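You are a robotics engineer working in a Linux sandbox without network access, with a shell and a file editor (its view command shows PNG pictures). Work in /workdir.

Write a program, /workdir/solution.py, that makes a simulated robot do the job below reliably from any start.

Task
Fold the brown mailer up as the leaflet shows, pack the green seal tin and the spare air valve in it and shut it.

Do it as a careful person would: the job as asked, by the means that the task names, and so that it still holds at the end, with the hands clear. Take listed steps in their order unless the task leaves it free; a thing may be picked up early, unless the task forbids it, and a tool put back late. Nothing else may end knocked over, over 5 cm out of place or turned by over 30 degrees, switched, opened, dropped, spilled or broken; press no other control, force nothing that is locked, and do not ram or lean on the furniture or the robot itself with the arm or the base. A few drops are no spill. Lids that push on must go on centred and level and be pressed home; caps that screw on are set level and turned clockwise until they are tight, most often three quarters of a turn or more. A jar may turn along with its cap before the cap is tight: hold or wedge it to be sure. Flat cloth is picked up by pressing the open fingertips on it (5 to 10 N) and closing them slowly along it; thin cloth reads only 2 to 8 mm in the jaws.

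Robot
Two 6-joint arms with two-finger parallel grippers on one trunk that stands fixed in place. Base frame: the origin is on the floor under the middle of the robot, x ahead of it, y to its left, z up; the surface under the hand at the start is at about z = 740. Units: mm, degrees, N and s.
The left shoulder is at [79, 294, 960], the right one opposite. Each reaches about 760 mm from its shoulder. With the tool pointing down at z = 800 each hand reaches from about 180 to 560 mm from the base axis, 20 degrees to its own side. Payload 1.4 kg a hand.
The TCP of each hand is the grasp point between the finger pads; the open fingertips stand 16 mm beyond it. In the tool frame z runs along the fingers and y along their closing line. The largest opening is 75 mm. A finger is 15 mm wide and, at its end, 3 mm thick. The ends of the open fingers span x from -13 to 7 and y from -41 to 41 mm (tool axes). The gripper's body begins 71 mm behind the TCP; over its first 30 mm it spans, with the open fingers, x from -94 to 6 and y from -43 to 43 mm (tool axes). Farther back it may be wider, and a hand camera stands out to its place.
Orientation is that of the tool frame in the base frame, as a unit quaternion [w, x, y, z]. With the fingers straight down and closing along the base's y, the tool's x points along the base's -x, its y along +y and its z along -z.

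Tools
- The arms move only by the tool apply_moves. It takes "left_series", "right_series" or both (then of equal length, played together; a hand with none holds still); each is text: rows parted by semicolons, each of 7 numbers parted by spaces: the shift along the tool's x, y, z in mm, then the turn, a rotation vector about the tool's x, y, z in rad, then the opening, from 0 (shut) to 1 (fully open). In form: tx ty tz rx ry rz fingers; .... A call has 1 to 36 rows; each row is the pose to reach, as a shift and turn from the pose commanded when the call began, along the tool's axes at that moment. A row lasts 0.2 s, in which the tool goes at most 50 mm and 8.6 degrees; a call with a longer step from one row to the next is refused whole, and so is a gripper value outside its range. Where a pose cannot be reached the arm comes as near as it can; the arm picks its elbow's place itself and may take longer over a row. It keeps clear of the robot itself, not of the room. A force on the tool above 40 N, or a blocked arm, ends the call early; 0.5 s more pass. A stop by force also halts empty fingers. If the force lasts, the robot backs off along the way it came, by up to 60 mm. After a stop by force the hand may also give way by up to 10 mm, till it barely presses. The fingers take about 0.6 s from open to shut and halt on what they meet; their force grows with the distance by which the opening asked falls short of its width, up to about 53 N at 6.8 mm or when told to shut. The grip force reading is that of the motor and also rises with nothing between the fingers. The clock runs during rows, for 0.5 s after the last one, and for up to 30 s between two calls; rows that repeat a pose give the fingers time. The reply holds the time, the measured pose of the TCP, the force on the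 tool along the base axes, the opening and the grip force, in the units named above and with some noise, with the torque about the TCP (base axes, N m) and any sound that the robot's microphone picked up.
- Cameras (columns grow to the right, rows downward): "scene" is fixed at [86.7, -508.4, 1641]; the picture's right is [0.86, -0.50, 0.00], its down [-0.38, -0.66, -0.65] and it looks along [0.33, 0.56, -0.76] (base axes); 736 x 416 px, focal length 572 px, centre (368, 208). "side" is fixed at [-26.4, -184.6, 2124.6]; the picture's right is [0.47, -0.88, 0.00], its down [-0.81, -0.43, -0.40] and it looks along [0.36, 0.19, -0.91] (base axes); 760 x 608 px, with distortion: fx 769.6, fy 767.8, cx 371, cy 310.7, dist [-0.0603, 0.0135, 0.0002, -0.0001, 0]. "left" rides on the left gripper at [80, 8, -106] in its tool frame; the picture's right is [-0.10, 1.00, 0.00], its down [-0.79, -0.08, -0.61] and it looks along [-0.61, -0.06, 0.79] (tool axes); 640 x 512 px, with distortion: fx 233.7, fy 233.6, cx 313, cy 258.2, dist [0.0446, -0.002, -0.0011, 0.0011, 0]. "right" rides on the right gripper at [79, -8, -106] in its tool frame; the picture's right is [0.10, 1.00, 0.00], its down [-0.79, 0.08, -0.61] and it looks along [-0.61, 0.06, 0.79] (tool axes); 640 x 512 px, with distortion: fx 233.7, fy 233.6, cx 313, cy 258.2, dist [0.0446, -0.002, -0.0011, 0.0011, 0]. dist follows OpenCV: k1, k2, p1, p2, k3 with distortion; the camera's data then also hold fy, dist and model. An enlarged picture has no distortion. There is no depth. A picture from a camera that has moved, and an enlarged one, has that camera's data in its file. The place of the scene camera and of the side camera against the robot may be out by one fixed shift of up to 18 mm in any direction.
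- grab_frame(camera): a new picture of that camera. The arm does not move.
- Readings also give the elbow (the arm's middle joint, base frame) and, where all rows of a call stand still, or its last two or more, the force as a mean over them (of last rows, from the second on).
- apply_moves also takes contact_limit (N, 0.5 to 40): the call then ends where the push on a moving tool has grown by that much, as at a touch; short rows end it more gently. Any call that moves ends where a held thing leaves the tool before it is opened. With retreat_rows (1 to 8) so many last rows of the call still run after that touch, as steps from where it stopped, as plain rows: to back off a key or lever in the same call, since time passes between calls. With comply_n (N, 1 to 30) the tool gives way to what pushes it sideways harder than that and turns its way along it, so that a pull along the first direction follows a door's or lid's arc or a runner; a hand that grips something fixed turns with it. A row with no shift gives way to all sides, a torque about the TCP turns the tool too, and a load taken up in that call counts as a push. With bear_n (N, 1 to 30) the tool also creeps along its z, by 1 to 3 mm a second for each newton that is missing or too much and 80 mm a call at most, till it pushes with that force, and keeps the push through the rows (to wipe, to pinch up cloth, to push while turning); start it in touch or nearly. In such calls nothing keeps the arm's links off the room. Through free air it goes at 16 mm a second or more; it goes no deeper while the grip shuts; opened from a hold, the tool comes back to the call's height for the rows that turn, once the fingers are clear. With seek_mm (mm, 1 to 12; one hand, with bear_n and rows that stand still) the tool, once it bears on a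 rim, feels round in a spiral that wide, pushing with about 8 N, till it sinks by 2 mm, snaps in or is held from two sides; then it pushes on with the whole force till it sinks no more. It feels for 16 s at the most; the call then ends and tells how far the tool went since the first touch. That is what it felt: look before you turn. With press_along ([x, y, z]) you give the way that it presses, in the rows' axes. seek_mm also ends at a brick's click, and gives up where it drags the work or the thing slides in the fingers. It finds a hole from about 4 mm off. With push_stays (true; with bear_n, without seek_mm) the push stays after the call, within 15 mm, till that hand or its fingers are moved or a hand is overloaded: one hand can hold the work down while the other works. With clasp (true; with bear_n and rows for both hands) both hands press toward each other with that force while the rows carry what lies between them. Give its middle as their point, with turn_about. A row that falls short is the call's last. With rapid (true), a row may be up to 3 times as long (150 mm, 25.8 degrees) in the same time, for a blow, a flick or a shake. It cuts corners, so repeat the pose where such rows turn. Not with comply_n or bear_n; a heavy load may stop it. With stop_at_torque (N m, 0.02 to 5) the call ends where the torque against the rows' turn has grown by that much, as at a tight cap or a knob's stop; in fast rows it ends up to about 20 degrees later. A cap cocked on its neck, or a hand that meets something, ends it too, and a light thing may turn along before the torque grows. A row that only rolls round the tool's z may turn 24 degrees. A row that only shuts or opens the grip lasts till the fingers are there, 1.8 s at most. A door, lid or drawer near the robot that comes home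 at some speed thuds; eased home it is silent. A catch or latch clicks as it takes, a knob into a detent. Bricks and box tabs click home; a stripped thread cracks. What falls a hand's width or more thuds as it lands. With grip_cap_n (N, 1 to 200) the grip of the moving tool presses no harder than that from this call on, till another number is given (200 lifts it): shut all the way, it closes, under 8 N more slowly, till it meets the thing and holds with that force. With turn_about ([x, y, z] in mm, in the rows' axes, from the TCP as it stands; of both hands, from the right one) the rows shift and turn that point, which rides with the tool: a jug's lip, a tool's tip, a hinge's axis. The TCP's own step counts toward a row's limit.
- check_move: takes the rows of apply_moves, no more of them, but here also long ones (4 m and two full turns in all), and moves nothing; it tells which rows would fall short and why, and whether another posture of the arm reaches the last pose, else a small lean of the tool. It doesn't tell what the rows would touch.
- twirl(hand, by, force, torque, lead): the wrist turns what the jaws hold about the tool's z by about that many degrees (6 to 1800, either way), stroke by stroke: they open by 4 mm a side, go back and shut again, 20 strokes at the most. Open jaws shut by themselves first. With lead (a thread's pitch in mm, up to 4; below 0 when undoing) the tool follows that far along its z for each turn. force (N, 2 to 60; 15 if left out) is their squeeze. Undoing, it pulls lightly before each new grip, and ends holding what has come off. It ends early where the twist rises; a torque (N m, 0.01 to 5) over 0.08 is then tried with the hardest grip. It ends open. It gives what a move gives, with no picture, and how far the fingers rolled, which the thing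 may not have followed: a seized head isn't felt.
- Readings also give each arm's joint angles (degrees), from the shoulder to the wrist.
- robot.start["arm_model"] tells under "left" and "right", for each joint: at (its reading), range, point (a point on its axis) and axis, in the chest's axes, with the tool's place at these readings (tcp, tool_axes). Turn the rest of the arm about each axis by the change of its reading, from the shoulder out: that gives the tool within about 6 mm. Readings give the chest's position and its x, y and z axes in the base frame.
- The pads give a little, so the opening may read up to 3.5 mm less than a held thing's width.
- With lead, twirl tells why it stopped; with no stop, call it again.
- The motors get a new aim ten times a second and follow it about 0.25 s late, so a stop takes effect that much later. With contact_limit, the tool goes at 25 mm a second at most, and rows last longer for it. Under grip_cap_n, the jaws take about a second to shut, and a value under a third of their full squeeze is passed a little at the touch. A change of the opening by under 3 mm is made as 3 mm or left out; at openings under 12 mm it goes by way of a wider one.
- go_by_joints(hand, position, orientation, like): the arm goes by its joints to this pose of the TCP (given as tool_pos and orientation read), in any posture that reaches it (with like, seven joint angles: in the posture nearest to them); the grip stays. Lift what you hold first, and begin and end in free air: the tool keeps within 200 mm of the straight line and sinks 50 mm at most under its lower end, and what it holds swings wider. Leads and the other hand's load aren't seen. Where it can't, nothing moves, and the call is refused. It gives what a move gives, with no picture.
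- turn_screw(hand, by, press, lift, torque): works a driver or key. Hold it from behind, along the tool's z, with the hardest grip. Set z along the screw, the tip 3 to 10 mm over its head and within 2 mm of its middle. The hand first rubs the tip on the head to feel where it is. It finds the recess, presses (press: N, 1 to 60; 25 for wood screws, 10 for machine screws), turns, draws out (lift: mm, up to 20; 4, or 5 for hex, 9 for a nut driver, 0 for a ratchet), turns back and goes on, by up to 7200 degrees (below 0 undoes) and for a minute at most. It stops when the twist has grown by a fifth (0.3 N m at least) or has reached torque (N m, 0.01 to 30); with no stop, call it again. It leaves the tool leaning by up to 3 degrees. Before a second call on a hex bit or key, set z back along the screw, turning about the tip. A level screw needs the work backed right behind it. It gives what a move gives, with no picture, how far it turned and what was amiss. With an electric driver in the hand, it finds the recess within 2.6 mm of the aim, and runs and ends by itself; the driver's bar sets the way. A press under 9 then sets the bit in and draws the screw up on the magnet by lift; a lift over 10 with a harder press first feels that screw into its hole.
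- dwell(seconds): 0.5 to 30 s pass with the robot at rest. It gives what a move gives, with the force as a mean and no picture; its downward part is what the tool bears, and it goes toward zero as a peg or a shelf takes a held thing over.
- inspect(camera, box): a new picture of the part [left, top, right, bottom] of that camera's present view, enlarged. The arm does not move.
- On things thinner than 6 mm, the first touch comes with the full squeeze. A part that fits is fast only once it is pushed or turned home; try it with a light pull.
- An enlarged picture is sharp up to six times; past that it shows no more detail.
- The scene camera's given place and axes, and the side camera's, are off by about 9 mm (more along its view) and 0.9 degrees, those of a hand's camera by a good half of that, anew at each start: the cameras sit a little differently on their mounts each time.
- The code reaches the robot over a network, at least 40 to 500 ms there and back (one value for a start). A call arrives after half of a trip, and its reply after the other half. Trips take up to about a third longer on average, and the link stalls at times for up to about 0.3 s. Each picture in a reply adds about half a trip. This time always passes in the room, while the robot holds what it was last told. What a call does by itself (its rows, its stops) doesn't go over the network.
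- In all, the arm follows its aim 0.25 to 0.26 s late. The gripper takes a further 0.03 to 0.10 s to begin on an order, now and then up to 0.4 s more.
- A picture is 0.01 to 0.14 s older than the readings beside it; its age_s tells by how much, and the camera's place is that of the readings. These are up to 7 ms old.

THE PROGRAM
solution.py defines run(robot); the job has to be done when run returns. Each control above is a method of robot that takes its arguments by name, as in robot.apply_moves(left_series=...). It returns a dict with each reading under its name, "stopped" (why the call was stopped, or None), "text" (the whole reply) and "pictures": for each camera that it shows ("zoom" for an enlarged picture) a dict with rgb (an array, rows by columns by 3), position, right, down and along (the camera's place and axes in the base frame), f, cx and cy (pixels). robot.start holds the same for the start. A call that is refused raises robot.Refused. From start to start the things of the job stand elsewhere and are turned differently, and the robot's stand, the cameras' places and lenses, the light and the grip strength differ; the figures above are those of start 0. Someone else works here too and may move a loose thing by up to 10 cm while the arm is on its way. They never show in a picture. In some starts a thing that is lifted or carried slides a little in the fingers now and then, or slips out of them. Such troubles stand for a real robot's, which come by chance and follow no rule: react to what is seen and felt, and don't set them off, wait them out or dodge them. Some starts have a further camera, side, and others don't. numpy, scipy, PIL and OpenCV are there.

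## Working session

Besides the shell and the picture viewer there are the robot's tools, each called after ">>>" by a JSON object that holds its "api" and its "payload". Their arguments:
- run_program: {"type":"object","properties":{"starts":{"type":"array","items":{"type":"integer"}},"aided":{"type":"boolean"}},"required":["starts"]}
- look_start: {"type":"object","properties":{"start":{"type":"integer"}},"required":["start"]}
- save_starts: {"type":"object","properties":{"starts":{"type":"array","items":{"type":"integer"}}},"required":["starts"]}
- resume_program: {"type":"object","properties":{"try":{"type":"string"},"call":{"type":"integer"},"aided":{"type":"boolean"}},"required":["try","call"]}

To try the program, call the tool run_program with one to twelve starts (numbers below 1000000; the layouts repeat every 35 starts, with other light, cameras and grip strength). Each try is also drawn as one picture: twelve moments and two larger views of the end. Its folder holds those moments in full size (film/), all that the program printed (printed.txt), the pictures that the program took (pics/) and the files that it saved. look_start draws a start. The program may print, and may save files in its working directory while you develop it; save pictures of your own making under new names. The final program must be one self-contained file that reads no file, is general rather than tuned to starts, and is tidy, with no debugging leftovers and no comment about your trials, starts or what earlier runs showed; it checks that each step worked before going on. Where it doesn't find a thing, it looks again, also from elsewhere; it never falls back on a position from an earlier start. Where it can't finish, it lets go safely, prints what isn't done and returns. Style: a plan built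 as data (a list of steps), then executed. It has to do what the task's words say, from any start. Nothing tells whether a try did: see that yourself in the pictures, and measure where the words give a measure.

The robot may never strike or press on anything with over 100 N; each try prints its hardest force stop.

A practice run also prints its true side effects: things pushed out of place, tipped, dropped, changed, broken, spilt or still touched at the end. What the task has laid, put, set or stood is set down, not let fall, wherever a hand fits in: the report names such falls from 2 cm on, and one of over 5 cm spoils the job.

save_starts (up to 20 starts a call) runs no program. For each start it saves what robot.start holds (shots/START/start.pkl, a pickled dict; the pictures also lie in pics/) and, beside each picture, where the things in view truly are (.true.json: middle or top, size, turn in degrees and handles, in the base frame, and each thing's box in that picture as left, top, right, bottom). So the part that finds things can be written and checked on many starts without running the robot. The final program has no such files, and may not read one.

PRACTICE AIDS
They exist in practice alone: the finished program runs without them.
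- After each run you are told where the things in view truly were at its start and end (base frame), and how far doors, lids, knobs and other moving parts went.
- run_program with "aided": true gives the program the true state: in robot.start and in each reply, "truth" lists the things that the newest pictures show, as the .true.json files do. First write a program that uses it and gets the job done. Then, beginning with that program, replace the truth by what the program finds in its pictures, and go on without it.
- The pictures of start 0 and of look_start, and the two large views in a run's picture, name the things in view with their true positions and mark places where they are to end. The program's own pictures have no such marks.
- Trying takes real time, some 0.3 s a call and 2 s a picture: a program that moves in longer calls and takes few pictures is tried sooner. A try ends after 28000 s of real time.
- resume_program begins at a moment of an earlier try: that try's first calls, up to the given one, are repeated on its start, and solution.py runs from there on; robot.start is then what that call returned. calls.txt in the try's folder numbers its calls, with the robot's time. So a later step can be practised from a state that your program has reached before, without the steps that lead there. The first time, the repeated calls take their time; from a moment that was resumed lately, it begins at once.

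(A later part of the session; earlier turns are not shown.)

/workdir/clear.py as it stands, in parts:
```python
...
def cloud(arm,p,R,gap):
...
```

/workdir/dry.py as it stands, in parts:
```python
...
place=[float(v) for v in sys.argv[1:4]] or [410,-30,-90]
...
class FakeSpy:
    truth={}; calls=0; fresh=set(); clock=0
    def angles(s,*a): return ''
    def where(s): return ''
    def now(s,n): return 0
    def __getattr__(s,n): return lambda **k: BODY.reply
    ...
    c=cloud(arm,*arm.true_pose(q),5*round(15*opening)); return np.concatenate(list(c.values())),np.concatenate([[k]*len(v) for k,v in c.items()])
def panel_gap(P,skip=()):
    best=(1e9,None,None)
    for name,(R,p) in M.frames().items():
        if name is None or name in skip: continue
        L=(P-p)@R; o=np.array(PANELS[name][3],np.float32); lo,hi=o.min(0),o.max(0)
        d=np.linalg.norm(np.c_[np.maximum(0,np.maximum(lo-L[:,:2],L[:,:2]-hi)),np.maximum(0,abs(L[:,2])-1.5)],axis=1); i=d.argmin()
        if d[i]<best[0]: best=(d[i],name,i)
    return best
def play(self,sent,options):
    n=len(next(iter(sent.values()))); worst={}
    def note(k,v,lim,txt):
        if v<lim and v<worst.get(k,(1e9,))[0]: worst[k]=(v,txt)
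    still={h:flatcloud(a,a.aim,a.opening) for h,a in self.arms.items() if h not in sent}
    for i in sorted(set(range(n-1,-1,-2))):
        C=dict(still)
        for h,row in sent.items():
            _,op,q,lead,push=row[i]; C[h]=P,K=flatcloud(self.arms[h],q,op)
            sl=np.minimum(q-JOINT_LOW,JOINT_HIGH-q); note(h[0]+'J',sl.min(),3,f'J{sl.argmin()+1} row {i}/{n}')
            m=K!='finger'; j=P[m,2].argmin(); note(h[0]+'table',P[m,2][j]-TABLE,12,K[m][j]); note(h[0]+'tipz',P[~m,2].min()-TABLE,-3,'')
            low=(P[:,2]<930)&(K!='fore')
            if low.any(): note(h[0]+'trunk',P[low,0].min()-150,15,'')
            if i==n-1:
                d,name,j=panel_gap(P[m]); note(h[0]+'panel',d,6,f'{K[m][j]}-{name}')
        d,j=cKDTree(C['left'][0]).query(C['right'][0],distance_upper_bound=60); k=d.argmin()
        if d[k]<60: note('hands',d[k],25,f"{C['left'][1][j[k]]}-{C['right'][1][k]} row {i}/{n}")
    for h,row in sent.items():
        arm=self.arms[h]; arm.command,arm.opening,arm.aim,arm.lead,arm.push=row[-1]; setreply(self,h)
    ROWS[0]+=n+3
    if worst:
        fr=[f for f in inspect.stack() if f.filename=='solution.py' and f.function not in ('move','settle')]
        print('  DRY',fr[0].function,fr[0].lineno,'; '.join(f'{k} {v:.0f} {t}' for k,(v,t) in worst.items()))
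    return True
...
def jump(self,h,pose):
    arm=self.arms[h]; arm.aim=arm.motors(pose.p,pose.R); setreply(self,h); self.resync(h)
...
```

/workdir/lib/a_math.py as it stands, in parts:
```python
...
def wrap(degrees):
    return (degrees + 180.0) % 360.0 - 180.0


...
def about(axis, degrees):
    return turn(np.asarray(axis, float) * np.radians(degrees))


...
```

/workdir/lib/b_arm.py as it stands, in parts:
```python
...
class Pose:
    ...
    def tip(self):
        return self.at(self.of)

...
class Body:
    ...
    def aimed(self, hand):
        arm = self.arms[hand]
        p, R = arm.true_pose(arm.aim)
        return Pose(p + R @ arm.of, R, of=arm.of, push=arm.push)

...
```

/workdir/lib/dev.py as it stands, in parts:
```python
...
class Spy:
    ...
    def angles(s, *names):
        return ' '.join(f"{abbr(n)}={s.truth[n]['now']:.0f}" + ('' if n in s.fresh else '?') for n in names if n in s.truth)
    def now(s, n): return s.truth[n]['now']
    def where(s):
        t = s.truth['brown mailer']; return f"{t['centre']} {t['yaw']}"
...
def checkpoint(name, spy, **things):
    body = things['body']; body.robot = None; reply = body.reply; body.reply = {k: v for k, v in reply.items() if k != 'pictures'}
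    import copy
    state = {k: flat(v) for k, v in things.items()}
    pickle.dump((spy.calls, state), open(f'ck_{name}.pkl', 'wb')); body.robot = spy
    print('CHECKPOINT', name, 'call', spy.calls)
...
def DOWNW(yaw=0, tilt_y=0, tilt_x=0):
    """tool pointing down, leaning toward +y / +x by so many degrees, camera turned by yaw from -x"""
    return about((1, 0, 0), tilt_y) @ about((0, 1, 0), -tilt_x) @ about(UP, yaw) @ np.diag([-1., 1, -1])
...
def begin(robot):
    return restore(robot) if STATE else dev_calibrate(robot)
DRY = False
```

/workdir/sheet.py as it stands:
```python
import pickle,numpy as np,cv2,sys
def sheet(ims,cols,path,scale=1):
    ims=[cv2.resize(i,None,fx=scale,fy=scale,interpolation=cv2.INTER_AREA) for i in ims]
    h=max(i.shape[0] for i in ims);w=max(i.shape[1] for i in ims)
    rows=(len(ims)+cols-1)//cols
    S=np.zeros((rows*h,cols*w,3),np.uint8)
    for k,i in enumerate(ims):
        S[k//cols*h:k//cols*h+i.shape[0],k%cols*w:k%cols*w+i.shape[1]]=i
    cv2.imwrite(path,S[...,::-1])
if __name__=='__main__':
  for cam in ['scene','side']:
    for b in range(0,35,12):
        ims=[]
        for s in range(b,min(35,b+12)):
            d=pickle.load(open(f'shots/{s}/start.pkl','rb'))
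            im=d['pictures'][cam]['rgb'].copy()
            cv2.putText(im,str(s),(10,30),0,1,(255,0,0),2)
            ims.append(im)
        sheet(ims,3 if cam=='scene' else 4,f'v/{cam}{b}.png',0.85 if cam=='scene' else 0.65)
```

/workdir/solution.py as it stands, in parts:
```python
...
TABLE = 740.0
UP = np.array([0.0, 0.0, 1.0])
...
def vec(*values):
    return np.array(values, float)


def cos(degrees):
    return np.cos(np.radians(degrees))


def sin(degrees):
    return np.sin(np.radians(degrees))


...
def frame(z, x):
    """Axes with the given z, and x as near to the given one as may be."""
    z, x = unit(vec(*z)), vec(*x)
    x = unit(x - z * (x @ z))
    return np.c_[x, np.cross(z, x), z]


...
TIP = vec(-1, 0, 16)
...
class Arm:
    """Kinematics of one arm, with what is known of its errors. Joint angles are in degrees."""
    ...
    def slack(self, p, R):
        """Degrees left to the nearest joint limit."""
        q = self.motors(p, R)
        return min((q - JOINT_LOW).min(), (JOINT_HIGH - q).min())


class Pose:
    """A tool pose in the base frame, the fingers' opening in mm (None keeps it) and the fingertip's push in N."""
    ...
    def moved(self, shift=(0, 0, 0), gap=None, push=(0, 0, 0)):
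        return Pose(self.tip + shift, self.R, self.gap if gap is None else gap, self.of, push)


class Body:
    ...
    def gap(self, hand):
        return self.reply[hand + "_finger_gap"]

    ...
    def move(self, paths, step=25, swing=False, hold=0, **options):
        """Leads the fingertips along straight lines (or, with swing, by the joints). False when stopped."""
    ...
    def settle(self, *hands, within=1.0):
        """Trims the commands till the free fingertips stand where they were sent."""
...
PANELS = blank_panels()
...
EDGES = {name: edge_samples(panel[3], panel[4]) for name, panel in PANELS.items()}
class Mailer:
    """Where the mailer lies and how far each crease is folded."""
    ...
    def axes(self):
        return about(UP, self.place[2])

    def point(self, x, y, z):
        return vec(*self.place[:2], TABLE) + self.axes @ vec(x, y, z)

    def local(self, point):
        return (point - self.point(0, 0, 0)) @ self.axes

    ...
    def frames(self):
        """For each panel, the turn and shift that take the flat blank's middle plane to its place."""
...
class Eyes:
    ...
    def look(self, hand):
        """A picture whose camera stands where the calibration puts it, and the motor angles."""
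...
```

View /workdir/v/a.png

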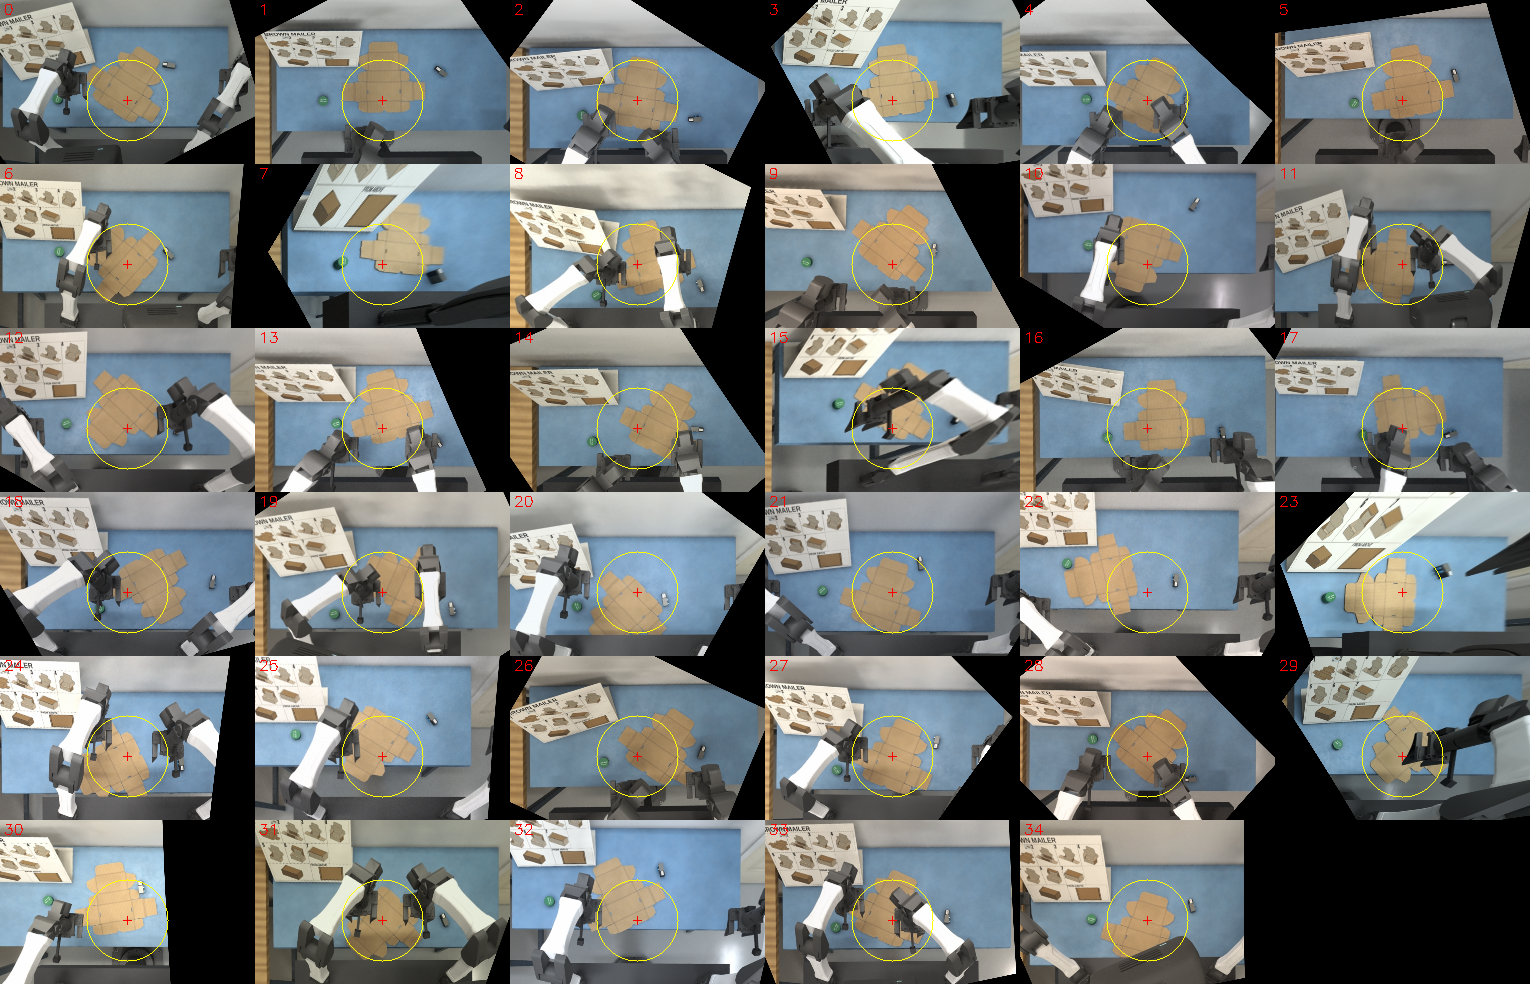

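```bash
cd /workdir; python3 - <<'E'
s=open('dry.py').read()
s=s.replace("""            if i==n-1:
                d,name,j=panel_gap(P[m]); note(h[0]+'panel',d,6,f'{K[m][j]}-{name}')""","""            if i==n-1:
                d,name,j=panel_gap(P[m]); note(h[0]+'panel',d,6,f'{K[m][j]}-{name}')
            if M.angles['back']>45 and M.angles['lid']<10:
                d,name,j=panel_gap(P,[k for k in PANELS if k not in ('lid','flap','left wing','right wing')]); note(h[0]+'lid',d,8,f'{K[j]}-{name} row {i}')""")
s=s.replace("    truth={}; calls=0","    truth={'brown mailer':None}; calls=0")
open('dry.py','w').write(s)
s=open('lib/dev.py').read()
s+='''def true_place(spy, eyes, m, h='left'):
    if DRY: return
    eyes.look(h); t = spy.truth['brown mailer']; old = m.place; m.place = vec(*t['centre'][:2], t['yaw'])
    print('   place', m.place, 'was', old, '' if 'brown mailer' in spy.fresh else 'STALE')
'''
open('lib/dev.py','w').write(s)
E
cat > src/common.py <<'E'
HAND={1:'right',-1:'left'}
class Job:
    def __init__(j,robot):
        j.spy,j.body,j.eyes,j.m=begin(robot)
    def ck(j,name): checkpoint(name,j.spy,body=j.body,eyes=j.eyes,mailer=j.m)
    def st(j,tag,s,*names):
        h=HAND[s]; j.eyes.look(h); j.spy.grab_frame(camera=HAND[-s])
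        print(tag,j.m.local(j.body.pose(h).tip),np.round(j.body.reply[h+'_wrist_force']),j.body.gap(h),j.spy.angles(*[n if n in ('front','back','lid','flap') else h+' '+n for n in names]),j.spy.where()[:-1])
    def pose(j,s,point,along,back,gap=None,edge=None,push=(0,0,0)):
        k=vec(s,1,1); m=j.m; R=m.axes@frame(k*along,k*back); of=TIP
        if edge is not None: of=TIP+vec(0,np.sign(R[:,1]@m.axes@(k*edge))*((gap or 0)/2+3),0)
        return Pose(m.point(*(k*point)),R,gap,of,m.axes@(k*push))
    def grip(j,s,e=88,r=33,gap=None,f=0,x=55,b=28,lift=0):
        up=vec(0,-cos(e),sin(e))
        return j.pose(s,vec(x,-51.5,1.5+lift)+r*up,-up*cos(b)-vec(sin(b),0,0),(1,0,0),gap,push=(0,0,-f))
    def park(j,s): return Pose(vec(330,-s*330,900),DOWNW(),0)
    def take(j,s):
        b,h=j.body,HAND[s]
        b.move({h:j.grip(s,84,gap=45,lift=70)},step=35,swing=True); b.move({h:j.grip(s,84,gap=45)},step=15); b.settle(h)
        b.move({h:j.grip(s,84,gap=0)},hold=2); b.move({h:j.grip(s,90,f=5)},step=10)
    def leave(j,s):
        b,h=j.body,HAND[s]
        b.move({h:j.grip(s,84)},step=10); b.move({h:[j.grip(s,84,gap=30)]},hold=1); b.move({h:[j.grip(s,84,gap=30,lift=60),j.pose(s,(200,-100,130),(-.3,0,-1),(1,-1,0),0)]},step=25)
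    def ears(j,s):
        b,h=j.body,HAND[s]
        def ear(end,a,r=36,z=38,f=0,out=5):
            cam=np.interp(a,[0,70],[-20,45]) if end<0 else np.interp(a,[0,140],[-30,-130])
            p=vec(90+r*cos(a)+out*sin(a),end*(51.5-r*sin(a)+out*cos(a)),z); back=vec(cos(cam),sin(cam),0)
            return j.pose(s,p,-UP-.3*back-(vec(.0,-.15,0) if end>0 else 0),back,0,push=f*vec(-sin(a),-end*cos(a),0))
        b.move({h:ear(-1,-25,z=100)},step=35,swing=True)
        b.move({h:[ear(-1,-25)]+[ear(-1,a,f=2) for a in range(0,141,20)]},step=12); j.st('fe',s,'front ear','front')
        j.spy.dwell(seconds=4)
        b.move({h:[ear(-1,a) for a in (120,90,60)]+[ear(-1,60,z=90)]},step=20); j.st('fe rest',s,'front ear','front','back')
        a0=j.spy.now('back') or 60; yb=51.5+50/np.tan(np.radians(min(a0,89)))
        b.move({h:[j.pose(s,(190,20,70),(-.5,0,-1),(1,-.5,0),0),j.pose(s,(190,yb+22,45),(-.6,0,-1),(1,-.5,0),0),j.pose(s,(130,yb+18,42),(-.6,0,-1),(1,-.5,0),0)]},step=25); j.st('behind',s,'back ear','back')
        b.move({h:[j.pose(s,(130,56,38),(-.55,0,-1),(1,-.5,0),0,push=(0,-1,0))]+[ear(1,a,f=2) for a in (35,60,80,100,120,140)]},step=12); j.st('be',s,'back ear','back','front ear')
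        j.spy.dwell(seconds=4)
        b.move({h:[ear(1,a) for a in (120,90,70)]+[ear(1,70,z=90),j.pose(s,(200,-60,120),(-.3,0,-1),(1,-1,0),0)]},step=20); j.st('be rest',s,'back ear','back','front ear')
E
cat > src/x11.py <<'E'
def run(robot):
    j=Job(robot); b,m=j.body,j.m
    if DRY:
        m.angles.update(back=60,front=88); b.jump('right',j.grip(1,x=42,b=24))
    true_place(j.spy,j.eyes,m)
    held=b.pose('right'); p,R=m.local(held.tip),m.axes.T@held.R; a=m.place.copy(); goal=vec(452,-25,-90)
    def at(f,lift):
        m.place=a+f*(goal-a); return Pose(m.point(*p)+lift*UP,m.axes@R)
    b.move({'left':j.park(-1),'right':[at(0,35)]+[at(f,35) for f in (.25,.5,.75,1)]+[at(1,8),at(1,0).moved(push=(0,0,-5))]},step=20)
    b.move({'left':j.pose(-1,(200,-100,130),(-.3,0,-1),(1,-1,0),0)},step=35,swing=True); true_place(j.spy,j.eyes,m); j.ck('turned')
    j.ears(-1); m.angles['back']=82
    j.leave(1); true_place(j.spy,j.eyes,m); j.take(-1); true_place(j.spy,j.eyes,m,'right')
    j.ears(1); j.ck('ears')
E
cat > mk.py <<'E'
import sys,base64,glob
src=''.join(open(f).read() for f in sorted(glob.glob('/workdir/lib/[a-z]_*.py')))+open('/workdir/lib/dev.py').read()
if len(sys.argv)>2: src+='STATE=%r\n'%base64.b64encode(open(sys.argv[2],'rb').read())
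else: src+='STATE=None\n'
open('/workdir/solution.py','w').write(src+open('/workdir/src/common.py').read()+open(sys.argv[1]).read())
E
python3 mk.py src/x11.py runs/042_start17/ck_walls.pkl;  python3 dry.py 495 41 -172 2>&1 | tail -28
```

```text
  DRY ears 679 hands 1 carriage-carriage row 22/25
  DRY ears 681 hands 0 body-carriage row 2/7
  DRY ears 683 llid 0 finger-left wing row 14; lpanel 0 carriage-left wing
  DRY ears 684 llid 0 finger-left wing row 0; hands 1 camera-body row 24/25
  DRY ears 686 hands 1 camera-carriage row 1/20
  DRY ears 679 rJ 3 J6 row 18/25; hands 1 carriage-carriage row 24/25; rlid 0 camera-right wing row 22; rpanel 0 camera-right wing
  DRY ears 681 rlid 0 camera-right wing row 0; hands 2 finger-carriage row 0/7
  DRY ears 683 rlid 2 body-right wing row 16; rpanel 2 body-right wing
  DRY ears 684 rlid 0 carriage-right wing row 0; hands 1 finger-camera row 24/25; rpanel 0 carriage-lid
  DRY ears 686 rlid 0 carriage-lid row 1; hands 6 carriage-camera row 1/20
dry time 64.4
```

```bash
cd /workdir; cat > plan.py <<'E'
# development: clearances of single poses, and searches over tool orientations
import sys,itertools
from clear import *
G={'__name__':'sol'}; exec(compile(open('/workdir/solution.py').read(),'solution.py','exec'),G); globals().update({k:v for k,v in G.items() if k[0]!='_'})
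ARM={1:Arm('right'),-1:Arm('left')}
def panel_cloud(name):
    o=np.array(PANELS[name][3],np.float32); g=np.stack(np.meshgrid(np.arange(o[:,0].min(),o[:,0].max()+.1,3),np.arange(o[:,1].min(),o[:,1].max()+.1,3)),-1).reshape(-1,2)
    g=g[[cv2.pointPolygonTest(o,(float(a),float(b)),False)>=0 for a,b in g]]; g=np.r_[g,o,EDGES[name][:,:2]]
    return np.c_[g,np.zeros(len(g))]
PC={n:panel_cloud(n) for n in PANELS}
def box_cloud(m,skip=()):
    F=m.frames(); N=[n for n in PANELS if n not in skip]
    return np.concatenate([F[n][1]+PC[n]@F[n][0].T for n in N]),np.concatenate([[n]*len(PC[n]) for n in N])
def hand(s,pose,gap=None):
    c=cloud(ARM[s],pose.p,pose.R,(pose.gap or 0) if gap is None else gap); return np.concatenate(list(c.values())),np.concatenate([[k]*len(v) for k,v in c.items()])
class Scene:
    def __init__(S,m,skip=(),other=None):
        S.B,S.N=box_cloud(m,skip); S.T=cKDTree(S.B); S.O=cKDTree(other[0]) if other is not None else None
        S.touch=cKDTree(box_cloud(m,[n for n in PANELS if n not in skip])[0]) if skip else None
    def judge(S,s,pose):
        sl=ARM[s].slack(pose.p,pose.R)
        if sl<0: return sl-50,f'J {sl:.0f}'
        P,K=hand(s,pose); d,i=S.T.query(P,distance_upper_bound=40); k=d.argmin(); box=min(d[k]-1.5,40)
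        nf=K!='finger'; tc=min(S.touch.query(P[nf],distance_upper_bound=40)[0].min()-1.5,40) if S.touch else 40
        oh=min(S.O.query(P,distance_upper_bound=70)[0].min(),70) if S.O else 70
        tb=P[nf,2].min()-TABLE; low=(P[:,2]<930)&(K!='fore'); tr=P[low,0].min()-150
        return min(box,tc,oh-18,tb-3,tr-8,2*sl),f"box {box:.0f} {K[k]}-{S.N[i[k]] if d[k]<40 else ''} own {tc:.0f} hand {oh:.0f} table {tb:.0f} trunk {tr:.0f} J {sl:.0f}"
class J0(Job):
    def __init__(j,*place): j.m=Mailer(*place)
def lean(j,s,p,lx,ly,cam,gap=0,edge=None):
    """hand leaning outward by lx, toward the robot by ly, camera toward cam degrees from +X"""
    return j.pose(s,p,(-np.tan(np.radians(lx)),np.tan(np.radians(ly)),-1),(cos(cam),sin(cam),0),gap,edge)
def search(S,j,s,p,LX,LY,CAM,top=4,**k):
    r=sorted(((*S.judge(s,lean(j,s,p,*o,**k)),o) for o in itertools.product(LX,LY,CAM)),key=lambda t:-t[0])
    for sc,t,o in r[:top]: print('    ',o,f'{sc:.0f}',t)
E
cat > /tmp/p1.py <<'E'
import sys; sys.path.insert(0,'/workdir')
from plan import *
j=J0(425,-50,-90); m=j.m; m.angles.update(front=90,back=85); H=hand(-1,j.grip(-1,90,x=58,b=30))
ep=lambda end,a,r=36,z=38,out=5: vec(90+r*cos(a)+out*sin(a),end*(51.5-r*sin(a)+out*cos(a)),z)
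for end,name in ((-1,'right front ear'),(1,'right back ear')):
    for a in (0,45,90,140):
        m.angles[name]=a; print(name,a); search(Scene(m,[name],H),j,1,ep(end,a),(20,30,40,50),(-15,0,15,30,40),(-120,-90,-60,-30,0,30))
    m.angles[name]=83
E
time python3 /tmp/p1.py
```

```text
right front ear 0
     (50, 15, -90) 32 box 32 finger-front own 40 hand 70 table 51 trunk 97 J 34
     (50, 30, -90) 32 box 32 finger-front own 40 hand 70 table 48 trunk 74 J 30
     (40, 15, -90) 32 box 32 finger-front own 40 hand 70 table 62 trunk 93 J 41
     (40, 30, -90) 32 box 32 finger-front own 40 hand 70 table 58 trunk 67 J 26
right front ear 45
     (30, 30, -60) 30 box 30 finger-right outer own 40 hand 70 table 70 trunk 100 J 30
     (30, 40, -60) 29 box 29 finger-right outer own 40 hand 70 table 53 trunk 89 J 21
     (40, 30, -60) 29 box 29 finger-front own 40 hand 70 table 57 trunk 103 J 31
     (50, 0, 0) 29 box 29 finger-front own 40 hand 70 table 42 trunk 202 J 30
right front ear 90
     (40, 0, 0) 30 box 30 finger-front own 40 hand 64 table 69 trunk 216 J 40
     (50, 0, 0) 29 box 29 finger-right outer own 40 hand 70 table 42 trunk 216 J 35
     (30, 0, 0) 26 box 26 j5-flap own 40 hand 45 table 89 trunk 216 J 43
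     (50, 30, -30) 26 box 26 finger-front own 40 hand 70 table 32 trunk 163 J 32
right front ear 140
     (50, 0, 0) 14 box 14 finger-front own 29 hand 56 table 42 trunk 207 J 35
     (40, 0, 0) 14 box 14 finger-front own 30 hand 36 table 69 trunk 207 J 46
     (40, -15, 0) 11 box 11 body-lid own 36 hand 35 table 64 trunk 223 J 42
     (50, -15, 0) 11 box 11 body-flap own 34 hand 55 table 38 trunk 220 J 33
right back ear 0
     (50, 40, -120) 27 box 27 carriage-right wing own 40 hand 70 table 45 trunk 171 J 39
     (50, 30, -120) 23 box 23 carriage-right wing own 40 hand 70 table 45 trunk 185 J 36
     (50, 40, -90) 23 box 23 carriage-right wing own 40 hand 70 table 45 trunk 173 J 40
     (50, 40, 0) 23 box 23 finger-right wing own 40 hand 70 table 48 trunk 159 J 31
right back ear 45
     (50, 40, -120) 31 box 31 finger-right front ear own 40 hand 70 table 45 trunk 144 J 40
     (40, 40, -120) 30 box 30 finger-right front ear own 40 hand 70 table 52 trunk 138 J 37
     (50, 30, -120) 29 box 29 carriage-right wing own 40 hand 70 table 45 trunk 158 J 37
     (30, 40, -120) 28 box 28 carriage-right wing own 40 hand 70 table 57 trunk 135 J 34
right back ear 90
     (50, 15, 0) 11 box 11 finger-right front ear own 40 hand 70 table 42 trunk 212 J 36
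     (30, 15, 0) 11 box 11 finger-right front ear own 40 hand 44 table 79 trunk 214 J 43
     (40, 15, 0) 11 box 11 finger-right front ear own 40 hand 62 table 68 trunk 213 J 40
     (20, 15, 0) 11 box 11 finger-right front ear own 40 hand 30 table 85 trunk 216 J 47
right back ear 140
     (40, 15, 30) 13 box 15 body-right wing own 40 hand 31 table 64 trunk 183 J 12
     (50, 15, 30) 11 box 14 body-right wing own 40 hand 52 table 53 trunk 182 J 5
     (40, 30, 0) 9 box 9 carriage-right front ear own 40 hand 27 table 61 trunk 179 J 36
     (50, 30, 0) 9 box 9 finger-right front ear own 40 hand 46 table 47 trunk 184 J 35
real	0m8.264s
user	0m8.392s
sys	0m0.064s
```

```bash
cd /workdir; python3 - <<'E'
s=open('src/common.py').read()
s=s[:s.index("    def ears(j,s):")]+'''    def lean(j,s,p,lx,ly,cam,gap=0,edge=None,push=(0,0,0),tilt=0):
        T=about((-1,0,0),tilt); c=vec(0,51.5,1.5)
        return j.pose(s,c+T@(vec(*p)-c),T@vec(-np.tan(np.radians(lx)),np.tan(np.radians(ly)),-1),T@vec(cos(cam),sin(cam),0),gap,edge,push)
    def ears(j,s):
        b,h,m=j.body,HAND[s],j.m
        def ear(end,a,r=37,z=36,f=0,out=None):
            ly=np.interp(a,[0,90],[12,0]) if end<0 else np.interp(a,[0,45,90,140],[38,34,20,22])
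            out=np.interp(a,[0,90],[5,8] if end<0 else [14,8]) if out is None else out
            p=vec(90+r*cos(a)+out*sin(a),end*(51.5-r*sin(a)+out*cos(a)),z)
            return j.lean(s,p,46,ly,0,push=f*vec(-sin(a),-end*cos(a),0))
        b.move({h:ear(-1,-25,z=90)},step=35,swing=True)
        b.move({h:[ear(-1,-25)]+[ear(-1,a,f=2) for a in range(0,141,20)]},step=12); m.angles[h+' front ear']=140; j.st('fe',s,'front ear','front')
        j.spy.dwell(seconds=4); m.angles[h+' front ear']=83
        b.move({h:[ear(-1,a) for a in (120,90,55)]+[ear(-1,55,r=70,z=70)]},step=20); j.st('fe rest',s,'front ear','front','back')
        w=j.spy.now('back') or m.angles['back']
        hook=lambda x,y,w,f=0: j.lean(s,(x,51.5+y,37),46,38,0,tilt=90-w,push=(0,-f,0))
        b.move({h:[hook(185,-10,w),hook(175,24,w),hook(127,24,w)]},step=20); j.st('behind',s,'back ear','back')
        m.angles['back']=90
        b.move({h:[hook(127,14,90,1)]+[ear(1,a,f=2) for a in range(20,141,20)]},step=12); m.angles[h+' back ear']=140; j.st('be',s,'back ear','back','front ear')
        j.spy.dwell(seconds=4); m.angles[h+' back ear']=m.angles['back']=83
        b.move({h:[ear(1,120,z=40),ear(1,90,z=44),ear(1,60,z=44),ear(1,60,r=70,z=70),j.pose(s,(200,-60,120),(-.3,0,-1),(1,-1,0),0)]},step=20); j.st('be rest',s,'back ear','back','front ear')
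'''
open('src/common.py','w').write(s)
s=open('dry.py').read()
s=s.replace("""o=np.array(PANELS[name][3],np.float32); lo,hi=o.min(0),o.max(0)
        d=np.linalg.norm(np.c_[np.maximum(0,np.maximum(lo-L[:,:2],L[:,:2]-hi)),np.maximum(0,abs(L[:,2])-1.5)],axis=1); i=d.argmin()""","""d=TREE[name].query(L,distance_upper_bound=30)[0]-1.5; i=d.argmin()""")
s=s.replace("def panel_gap(","from plan import PC\nTREE={n:cKDTree(v) for n,v in PC.items()}\ndef panel_gap(")
open('dry.py','w').write(s)
E
sed -i 's/j.grip(1,x=42,b=24)/j.grip(1,x=42,b=24,r=35)/' src/x11.py
python3 mk.py src/x11.py runs/042_start17/ck_walls.pkl;  python3 dry.py 495 41 -172 2>&1 | tail -28
```

```text
  DRY ears 683 hands 24 finger-carriage row 20/21
  DRY ears 688 lpanel -1 carriage-left wing; llid -1 carriage-left wing row 9
  DRY ears 690 llid -1 body-left wing row 2; hands 17 finger-carriage row 18/19
  DRY ears 688 rpanel -0 body-right wing; rlid -0 body-right wing row 9
  DRY ears 690 rlid 4 carriage-right wing row 1
dry time 58.2
```

```bash
cd /workdir; cat > /tmp/p1.py <<'E'
import sys; sys.path.insert(0,'/workdir')
from plan import *
j=J0(425,-50,-90); m=j.m; m.angles.update(front=90,back=90); H=hand(-1,j.grip(-1,90,x=58,b=30)); m.angles['right front ear']=83
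for p in ((129,71,37),(129,58,37),(118,30,36),(98,14,36),(66,22,38)):
    a={71:0,58:0,30:45,14:90,22:140}[p[1]]; m.angles['right back ear']=a
    print(p); search(Scene(m,['right back ear'] if p[1]!=71 else [],H),j,1,vec(*p),(40,48,56),(-15,0,10,20,30,40),(-120,-90,-60,-30,0,20),top=5)
E
python3 /tmp/p1.py
```

```text
(129, 71, 37)
     (40, -15, -30) 11 box 11 finger-right back ear own 40 hand 70 table 63 trunk 301 J 8
     (56, -15, 0) 10 box 10 carriage-right wing own 40 hand 70 table 21 trunk 314 J 16
     (48, -15, -30) 10 box 10 finger-right back ear own 40 hand 70 table 54 trunk 293 J 9
     (48, 0, -90) 10 box 10 finger-right back ear own 40 hand 70 table 54 trunk 249 J 33
     (40, 0, -90) 10 box 10 finger-right back ear own 40 hand 70 table 64 trunk 249 J 34
(129, 58, 37)
     (56, 40, -120) 29 box 29 carriage-right wing own 40 hand 70 table 38 trunk 177 J 32
     (56, 40, -90) 28 box 28 carriage-right wing own 40 hand 70 table 38 trunk 180 J 33
     (56, 30, -90) 28 box 28 carriage-right wing own 40 hand 70 table 41 trunk 193 J 30
     (56, 0, -90) 27 box 27 carriage-right wing own 40 hand 70 table 44 trunk 236 J 28
     (56, 30, -120) 27 box 27 carriage-right wing own 40 hand 70 table 34 trunk 191 J 29
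(118, 30, 36)
     (56, 40, -120) 30 box 30 finger-right outer own 40 hand 70 table 37 trunk 149 J 33
     (56, 30, -120) 29 box 29 carriage-right wing own 40 hand 70 table 33 trunk 163 J 30
     (48, 40, -120) 29 box 29 carriage-right wing own 40 hand 70 table 45 trunk 143 J 41
     (56, 40, -90) 27 box 27 carriage-right wing own 40 hand 70 table 37 trunk 152 J 33
     (56, 20, -120) 26 box 26 carriage-right wing own 40 hand 70 table 29 trunk 176 J 28
(98, 14, 36)
     (56, 40, -30) 10 box 10 carriage-right wing own 40 hand 70 table 14 trunk 154 J 32
     (48, 40, -30) 9 box 9 finger-right front ear own 40 hand 69 table 29 trunk 168 J 29
     (56, 20, 0) 8 box 8 finger-right front ear own 40 hand 70 table 26 trunk 201 J 32
     (56, 10, -120) 8 box 8 finger-right front ear own 40 hand 70 table 24 trunk 175 J 28
     (56, 20, -120) 8 box 8 finger-right front ear own 40 hand 70 table 29 trunk 160 J 29
(66, 22, 38)
     (40, 20, 20) 10 box 10 body-right wing own 40 hand 28 table 63 trunk 182 J 23
     (48, 20, 20) 9 box 9 body-right wing own 40 hand 45 table 55 trunk 181 J 19
     (40, 30, 0) 9 box 9 finger-right front ear own 40 hand 27 table 61 trunk 176 J 35
     (56, 20, 20) 8 box 8 body-right wing own 38 hand 62 table 46 trunk 180 J 14
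     (48, 30, 0) 7 box 7 finger-right front ear own 40 hand 42 table 52 trunk 179 J 34
```

```bash
cd /workdir; python3 - <<'E'
s=open('src/common.py').read()
s=s.replace("""            ly=np.interp(a,[0,90],[12,0]) if end<0 else np.interp(a,[0,45,90,140],[38,34,20,22])
            out=np.interp(a,[0,90],[5,8] if end<0 else [14,8]) if out is None else out
""","""            ly=np.interp(a,[0,90],[12,0]) if end<0 else np.interp(a,[0,45,90,140],[12,32,26,23])
            cam=0 if end<0 else np.interp(a,[0,45,90,140],[-90,-75,-15,12]); out=8
""").replace("j.lean(s,p,46,ly,0,push","j.lean(s,p,48,ly,cam,push")
s=s.replace("hook=lambda x,y,w,f=0: j.lean(s,(x,51.5+y,37),46,38,0,tilt=90-w,push=(0,-f,0))","hook=lambda x,y: j.lean(s,(x,y,32),50,8,-90); y=51.5+45/np.tan(np.radians(w))+22")
s=s.replace("[hook(185,-10,w),hook(175,24,w),hook(127,24,w)]","[hook(185,20),hook(170,y),hook(126,y)]").replace("[hook(127,14,90,1)]+[ear(1,a,f=2) for a in range(20,141,20)]","[ear(1,a,f=2) for a in range(0,141,20)]")
open('src/common.py','w').write(s)
E
python3 mk.py src/x11.py runs/042_start17/ck_walls.pkl;  python3 dry.py 495 41 -172 2>&1 | tail -28
```

```text
  DRY ears 690 llid -1 carriage-left wing row 15; hands 20 carriage-carriage row 27/28
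  DRY ears 692 llid 1 finger-left wing row 12
  DRY ears 690 rlid -1 finger-right wing row 11
  DRY ears 692 rlid 1 finger-right wing row 12
dry time 69.8
```

```bash
cd /workdir; python3 - <<'E'
s=open('src/common.py').read()
s=s.replace("out=None):","cam=0):").replace("np.interp(a,[0,45,90,140],[12,32,26,23])","(np.interp(a,[0,60],[10,25]) if cam<0 else 21)").replace("            cam=0 if end<0 else np.interp(a,[0,45,90,140],[-90,-75,-15,12]); out=8\n","            out=8\n")
s=s.replace("[ear(1,a,f=2) for a in range(0,141,20)]","[ear(1,a,f=2,cam=-95) for a in range(0,81,20)]+[j.lean(s,(165,5,45),48,30,-95),j.lean(s,(165,5,45),48,25,10)]+[ear(1,a,f=2,cam=12) for a in range(60,141,20)]")
s=s.replace("[ear(1,120,z=40),ear(1,90,z=44),ear(1,60,z=44),ear(1,60,r=70,z=70),","[ear(1,120,cam=12),ear(1,90,cam=12),j.lean(s,(150,10,60),48,25,10),")
open('src/common.py','w').write(s)
E
python3 mk.py src/x11.py runs/042_start17/ck_walls.pkl;  python3 dry.py 495 41 -172 2>&1 | tail -28
```

```text
  DRY ears 690 hands 21 finger-carriage row 50/51
dry time 76.2
```

>>> {"api": "resume_program", "payload": {"try": "042_start17", "call": 84, "aided": true}}

```text
start 17: the program ran to its end; ended at 270 s after 55 calls; force stops 0; side effects: parcel front is still touched; picture: runs/044_start17/film.png
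truly, at the start (base frame, mm): brown mailer middle [478.0, 32.0, 741.0], turned -171.0 degrees; green seal tin middle [373.0, 213.0, 748.0], turned -3.0 degrees; brown mailer inside top [479.0, 28.0, 743.0], turned -171.0 degrees; spare air valve middle [382.0, -257.0, 749.0], turned 108.0 degrees; brown mailer right front ear middle [355.0, 95.0, 741.0], turned to -0.0 degrees (shut 90.0, open 0.0); brown mailer right lid wing middle [400.0, -144.0, 741.0], turned to 0.0 degrees (shut 90.0, open 0.0); brown mailer right back ear middle [379.0, -64.0, 741.0], turned to 0.0 degrees (shut 90.0, open 0.0); brown mailer front wall middle [466.0, 113.0, 741.0], turned to 0.0 degrees (shut 90.0, open 0.0); brown mailer right inner wall middle [290.0, 3.0, 741.0], turned to -0.0 degrees (shut 90.0, open 0.0); brown mailer right wall top middle [322.0, 8.0, 741.0], turned to -0.0 degrees (shut 90.0, open 0.0); brown mailer right outer wall middle [356.0, 13.0, 741.0], turned to -0.0 degrees (shut 90.0, open 0.0); brown mailer lid middle [503.0, -128.0, 741.0], turned to -0.0 degrees (shut 90.0, open 0.0); brown mailer back wall middle [491.0, -49.0, 741.0], turned to -0.0 degrees (shut 90.0, open 0.0); brown mailer tuck flap middle [515.0, -204.0, 741.0], turned to -0.0 degrees (shut 90.0, open 0.0); brown mailer left front ear middle [577.0, 129.0, 741.0], turned to -0.0 degrees (shut 90.0, open 0.0); brown mailer left outer wall middle [601.0, 51.0, 741.0], turned to -0.0 degrees (shut 90.0, open 0.0)
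truly, at the end (base frame, mm): brown mailer middle [444.0, -28.0, 742.0], turned -92.0 degrees; green seal tin middle [373.0, 213.0, 748.0], turned -3.0 degrees; brown mailer inside top [448.0, -28.0, 743.0], turned -92.0 degrees; spare air valve middle [384.0, -261.0, 749.0], turned 104.0 degrees; brown mailer left front ear middle [419.0, 67.0, 770.0], turned to 80.1 degrees (shut 90.0, open 0.0); brown mailer front wall middle [394.0, -26.0, 772.0], turned to 92.1 degrees (shut 90.0, open 0.0); brown mailer left outer wall middle [449.0, 96.0, 742.0], turned to -0.0 degrees (shut 90.0, open 0.0); brown mailer left back ear middle [494.0, 79.0, 773.0], turned to 32.9 degrees (shut 90.0, open 0.0); brown mailer left wall top middle [450.0, 130.0, 742.0], turned to 0.1 degrees (shut 90.0, open 0.0); brown mailer back wall middle [503.0, -30.0, 772.0], turned to 76.7 degrees (shut 90.0, open 0.0); brown mailer right inner wall middle [438.0, -219.0, 742.0], turned to -0.1 degrees (shut 90.0, open 0.0); brown mailer left inner wall middle [451.0, 163.0, 743.0], turned to 0.0 degrees (shut 90.0, open 0.0); brown mailer left lid wing middle [525.0, 73.0, 850.0], turned to 1.2 degrees (shut 90.0, open 0.0); brown mailer right wall top middle [439.0, -186.0, 742.0], turned to 0.0 degrees (shut 90.0, open 0.0); brown mailer lid middle [522.0, -31.0, 850.0], turned to -0.4 degrees (shut 90.0, open 0.0); brown mailer right front ear middle [413.0, -121.0, 770.0], turned to 78.1 degrees (shut 90.0, open 0.0)
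truly, parts that move: brown mailer right front ear turns from 90 (shut) to 0 (open) degrees: -0 at the start, -5.4 to 134.4 on the way, 78.1 at the end; brown mailer right lid wing turns from 90 (shut) to 0 (open) degrees: 0 at the start, 0 to 0.2 on the way, 0.2 at the end; brown mailer right back ear turns from 90 (shut) to 0 (open) degrees: 0 at the start, -0.1 to 28.7 on the way, 26.1 at the end; brown mailer front wall turns from 90 (shut) to 0 (open) degrees: 0 at the start, -0.2 to 138.6 on the way, 92.1 at the end; brown mailer right inner wall turns from 90 (shut) to 0 (open) degrees: -0 at the start, -0.1 to -0 on the way, -0.1 at the end; brown mailer right wall top turns from 90 (shut) to 0 (open) degrees: -0 at the start, -0.1 to 0.1 on the way, 0 at the end; brown mailer right outer wall turns from 90 (shut) to 0 (open) degrees: -0 at the start, -1 to 2.2 on the way, 0.8 at the end; brown mailer lid turns from 90 (shut) to 0 (open) degrees: -0 at the start, -0.4 to 0.7 on the way, -0.4 at the end
   place [ 495.   41. -172.] was [ 474.7   33.4 -170.5] 
   place [449. -31. -90.] was [452. -25. -90.] 
CHECKPOINT turned call 88
fe [-67.5 -27.1  35.2] [ 7. -1. -4.] 0.0 LFE=138 front=89 [450.0, -32.0, 742.0] -91.
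fe rest [-134.8    3.9   72.8] [ 0. -1. -4.] 0.0 LFE=80 front=89 back=60 [450.0, -32.0, 742.0] -91.
behind [-126.1   97.4   31.4] [ 6. -0. -2.] 0.0 LBE=0 back=60 [450.0, -32.0, 742.0] -91.
be [-64.4  28.   41.1] [-4.  3.  3.] 0.0 LBE=33 back=76 LFE=80 [450.0, -31.0, 742.0] -90.
be rest [-199.5  -57.   119.5] [-7.  1. -1.] 0.0 LBE=33? back=76 LFE=80 [450.0, -31.0, 742.0] -90.
   place [451. -32. -91.] was [449. -31. -90.] 
   place [453. -30. -91.] was [451. -32. -91.] 
fe [ 69.7 -29.1  32.6] [ 6. -1. -2.] 0.0 RFE=134 front=90 [454.0, -26.0, 743.0] -90.
fe rest [138.1   1.1  68.7] [-6.  1.  2.] 0.0 RFE=78 front=90 back=74 [453.0, -26.0, 742.0] -91.
behind [127.8  82.9  28.8] [10. -2. -4.] 0.0 RBE=0 back=74 [453.0, -27.0, 742.0] -91.
be [66.  27.  38.3] [-3. -2.  3.] 0.0 RBE=26 back=77 RFE=78 [444.0, -28.0, 742.0] -92.
be rest [200.6 -58.5 119.1] [-7. -1. -0.] 0.0 RBE=26? back=77 RFE=78 [444.0, -28.0, 742.0] -92.
CHECKPOINT ears call 139
```

```bash
cd /workdir; python3 - <<'E'
import cv2,glob,numpy as np
from sheet import sheet
F=sorted(glob.glob('runs/044_start17/pics/*.png')); print([f[-13:-4] for f in F])
sel=F[-8:-2]
sheet([cv2.imread(f)[...,::-1] for f in sel],3,'v/a.png',0.8)
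E
```

```text
['109_right', '/110_left', '/114_left', '/118_left', '119_right', '/122_left', '123_right', '/126_left', '127_right', '/131_left', '132_right', '/135_left', '137_right', '/141_left', '151_right', '155_right', '/156_left', '159_right', '/160_left', '163_right', '/164_left', '167_right', '/169_left', '172_right', '/173_left']
```

View /workdir/v/a.png

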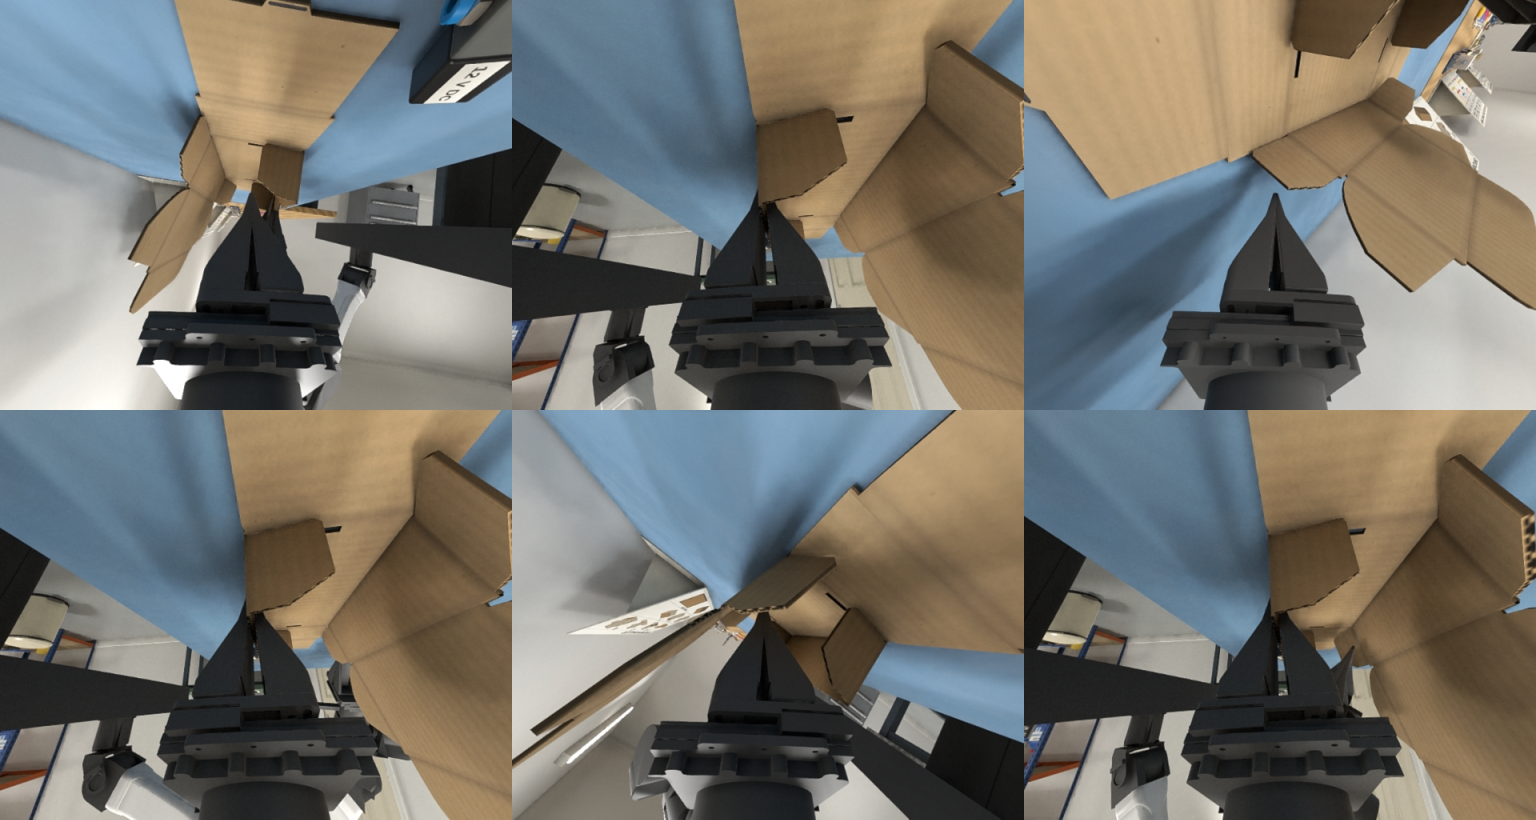

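```bash
cd /workdir; python3 - <<'E'
s=open('src/common.py').read()
s=s.replace("(np.interp(a,[0,60],[10,25]) if cam<0 else 21)","(np.interp(a,[0,60],[10,25]) if cam<0 else np.interp(a,[20,90],[38,21]))")
s=s.replace("[ear(1,a,f=2,cam=-95) for a in range(0,81,20)]+[j.lean(s,(165,5,45),48,30,-95),j.lean(s,(165,5,45),48,25,10)]+[ear(1,a,f=2,cam=12) for a in range(60,141,20)]",
 "[ear(1,a,r=34,f=3,cam=-95) for a in range(0,91,18)]+[j.lean(s,(165,15,45),48,30,-95),j.lean(s,(165,45,42),48,38,5)]+[ear(1,a,r=35,f=3,cam=8) for a in range(10,151,20)]")
s=s.replace("b.move({h:j.grip(s,90,f=5)},step=10)","j.attach(s); b.move({h:j.grip(s,90,f=9)},step=10); j.follow()")
s=s.replace("        b.move({h:ear(-1,-25,z=90)}","        j.follow(); b.move({h:ear(-1,-25,z=90)}").replace("        w=j.spy.now('back')","        j.follow(); w=j.spy.now('back')")
s+='''    def attach(j,s):
        held=j.body.pose(HAND[s]); m=j.m; c=m.local(held.tip); c[1]=-51.5; y=m.axes.T@held.R[:,1]
        m.held=HAND[s],c[0],np.degrees(np.arctan2(y[1],y[0]))
    def follow(j):
        m=j.m; h,x,yaw=m.held; p=j.body.pose(h); y=p.R[:,1]; m.place[2]=wrap(np.degrees(np.arctan2(y[1],y[0]))-yaw)
        up=np.cross(m.axes[:,0],y); up*=np.sign(up[2]); foot=p.tip-up*(p.tip[2]-TABLE-1.5)/up[2]
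        m.place[:2]=(foot-m.axes@vec(x,-51.5,0))[:2]
    def side(j,s):
        b,h,o,m=j.body,HAND[s],HAND[-s],j.m; N=('outer','top','inner','back','back ear','front ear')
        j.follow(); held=b.aimed(o); print('follow',m.place)
        b.move({h:j.lean(s,(250,0,70),45,10,-90),o:held.moved((0,0,35))},step=30,swing=True)
        b.move({h:[j.lean(s,(240,0,16),45,10,-90),j.lean(s,(208,0,15),45,10,-90)]},step=12); j.st('under',s,*N)
        up=lambda a,r,l,f=1.5: j.lean(s,(93.3+r*cos(a)+2*sin(a),-3,1.5+r*sin(a)-2*cos(a)),l,15,-90,edge=(-1,0,0),push=(-f*sin(a),0,f*cos(a)))
        b.move({h:up(16,114,47),o:held},step=8); j.follow()
        b.move({h:[up(a,r,l) for a,r,l in ((35,108,50),(55,105,45),(75,105,35),(92,105,28))]},step=15); m.angles[h+' outer']=90; j.st('raised',s,*N); j.follow()
        def roll(x,z,g,l,push=(0,0,0),gap=None):
            p=j.lean(s,(x,-5,z),l,25,-90,g if gap is None else gap,push=push); y=p.R[:,1]*np.sign(p.R[:,1]@m.axes[:,0]*s)
            return Pose(p.tip+y*g/2,p.R,p.gap,TIP,p.push)
        b.move({h:[roll(x,z,g,24,(-2.5*sin(a),0,2.5*cos(a))) for a,x,z,g in ((110,82,101,15),(135,66,91,35),(160,55,79,52),(180,51,66,58))]},step=10); m.angles.update({h+' top':90}); j.st('flat',s,*N)
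        j.ck('flat')
        b.move({h:[roll(53,45,50,20,(0,0,-2))]},step=8); j.st(210,s,*N)
        b.move({h:[roll(63,32,36,14,(-2,0,-1))]},step=8); j.st(235,s,*N)
        b.move({h:[roll(75,26,21,6,(-3,0,0))]},step=6); j.st(255,s,*N)
        b.move({h:[roll(85,25,10,0,(-3,0,0),0)]},step=4,hold=3); m.angles.update({h+' inner':90}); print([l for l in b.reply.get('text','').split('\\n') if 'sound' in l or 'click' in l]); j.st('shut',s,*N)
        b.move({h:[roll(77,25,26,0)]},hold=2); j.st('open',s,*N)
        b.move({h:[roll(77,85,26,0),j.pose(s,(200,-60,120),(-.3,0,-1),(1,-1,0),0)]},step=20); j.st('left',s,*N)
'''
open('src/common.py','w').write(s)
E
cat > src/x12.py <<'E'
def run(robot):
    j=Job(robot); b,m=j.body,j.m
    if DRY:
        m.angles.update(back=60,front=88); b.jump('right',j.grip(1,x=42,b=24,r=35))
    j.attach(1); b.move({'right':b.aimed('right').moved(push=(0,0,-9))})
    j.ears(-1); m.angles['back']=82
    j.leave(1); true_place(j.spy,j.eyes,m); j.take(-1); true_place(j.spy,j.eyes,m,'right')
    j.ears(1); j.ck('ears'); j.side(1)
E
python3 mk.py src/x12.py runs/044_start17/ck_turned.pkl;  python3 dry.py 449 -31 -90 2>&1 | tail -28
```

```text
  DRY ears 690 llid -0 carriage-left wing row 8; lpanel 2 body-left wing; hands 18 finger-carriage row 52/53
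  DRY ears 690 rlid -0 carriage-right wing row 6; rpanel 2 body-right wing
  DRY side 711 rpanel -1 carriage-right inner; rlid 6 carriage-right wing row 7
  DRY side 713 rlid 4 finger-right wing row 2; rpanel 5 carriage-right wing
  DRY side 714 rpanel 5 carriage-right wing; rlid 5 finger-right wing row 1
  DRY side 715 rlid 6 finger-right wing row 1
  DRY side 716 rlid 7 finger-right wing row 0
  DRY side 717 rlid 7 finger-right wing row 0
dry time 92.80000000000001
```

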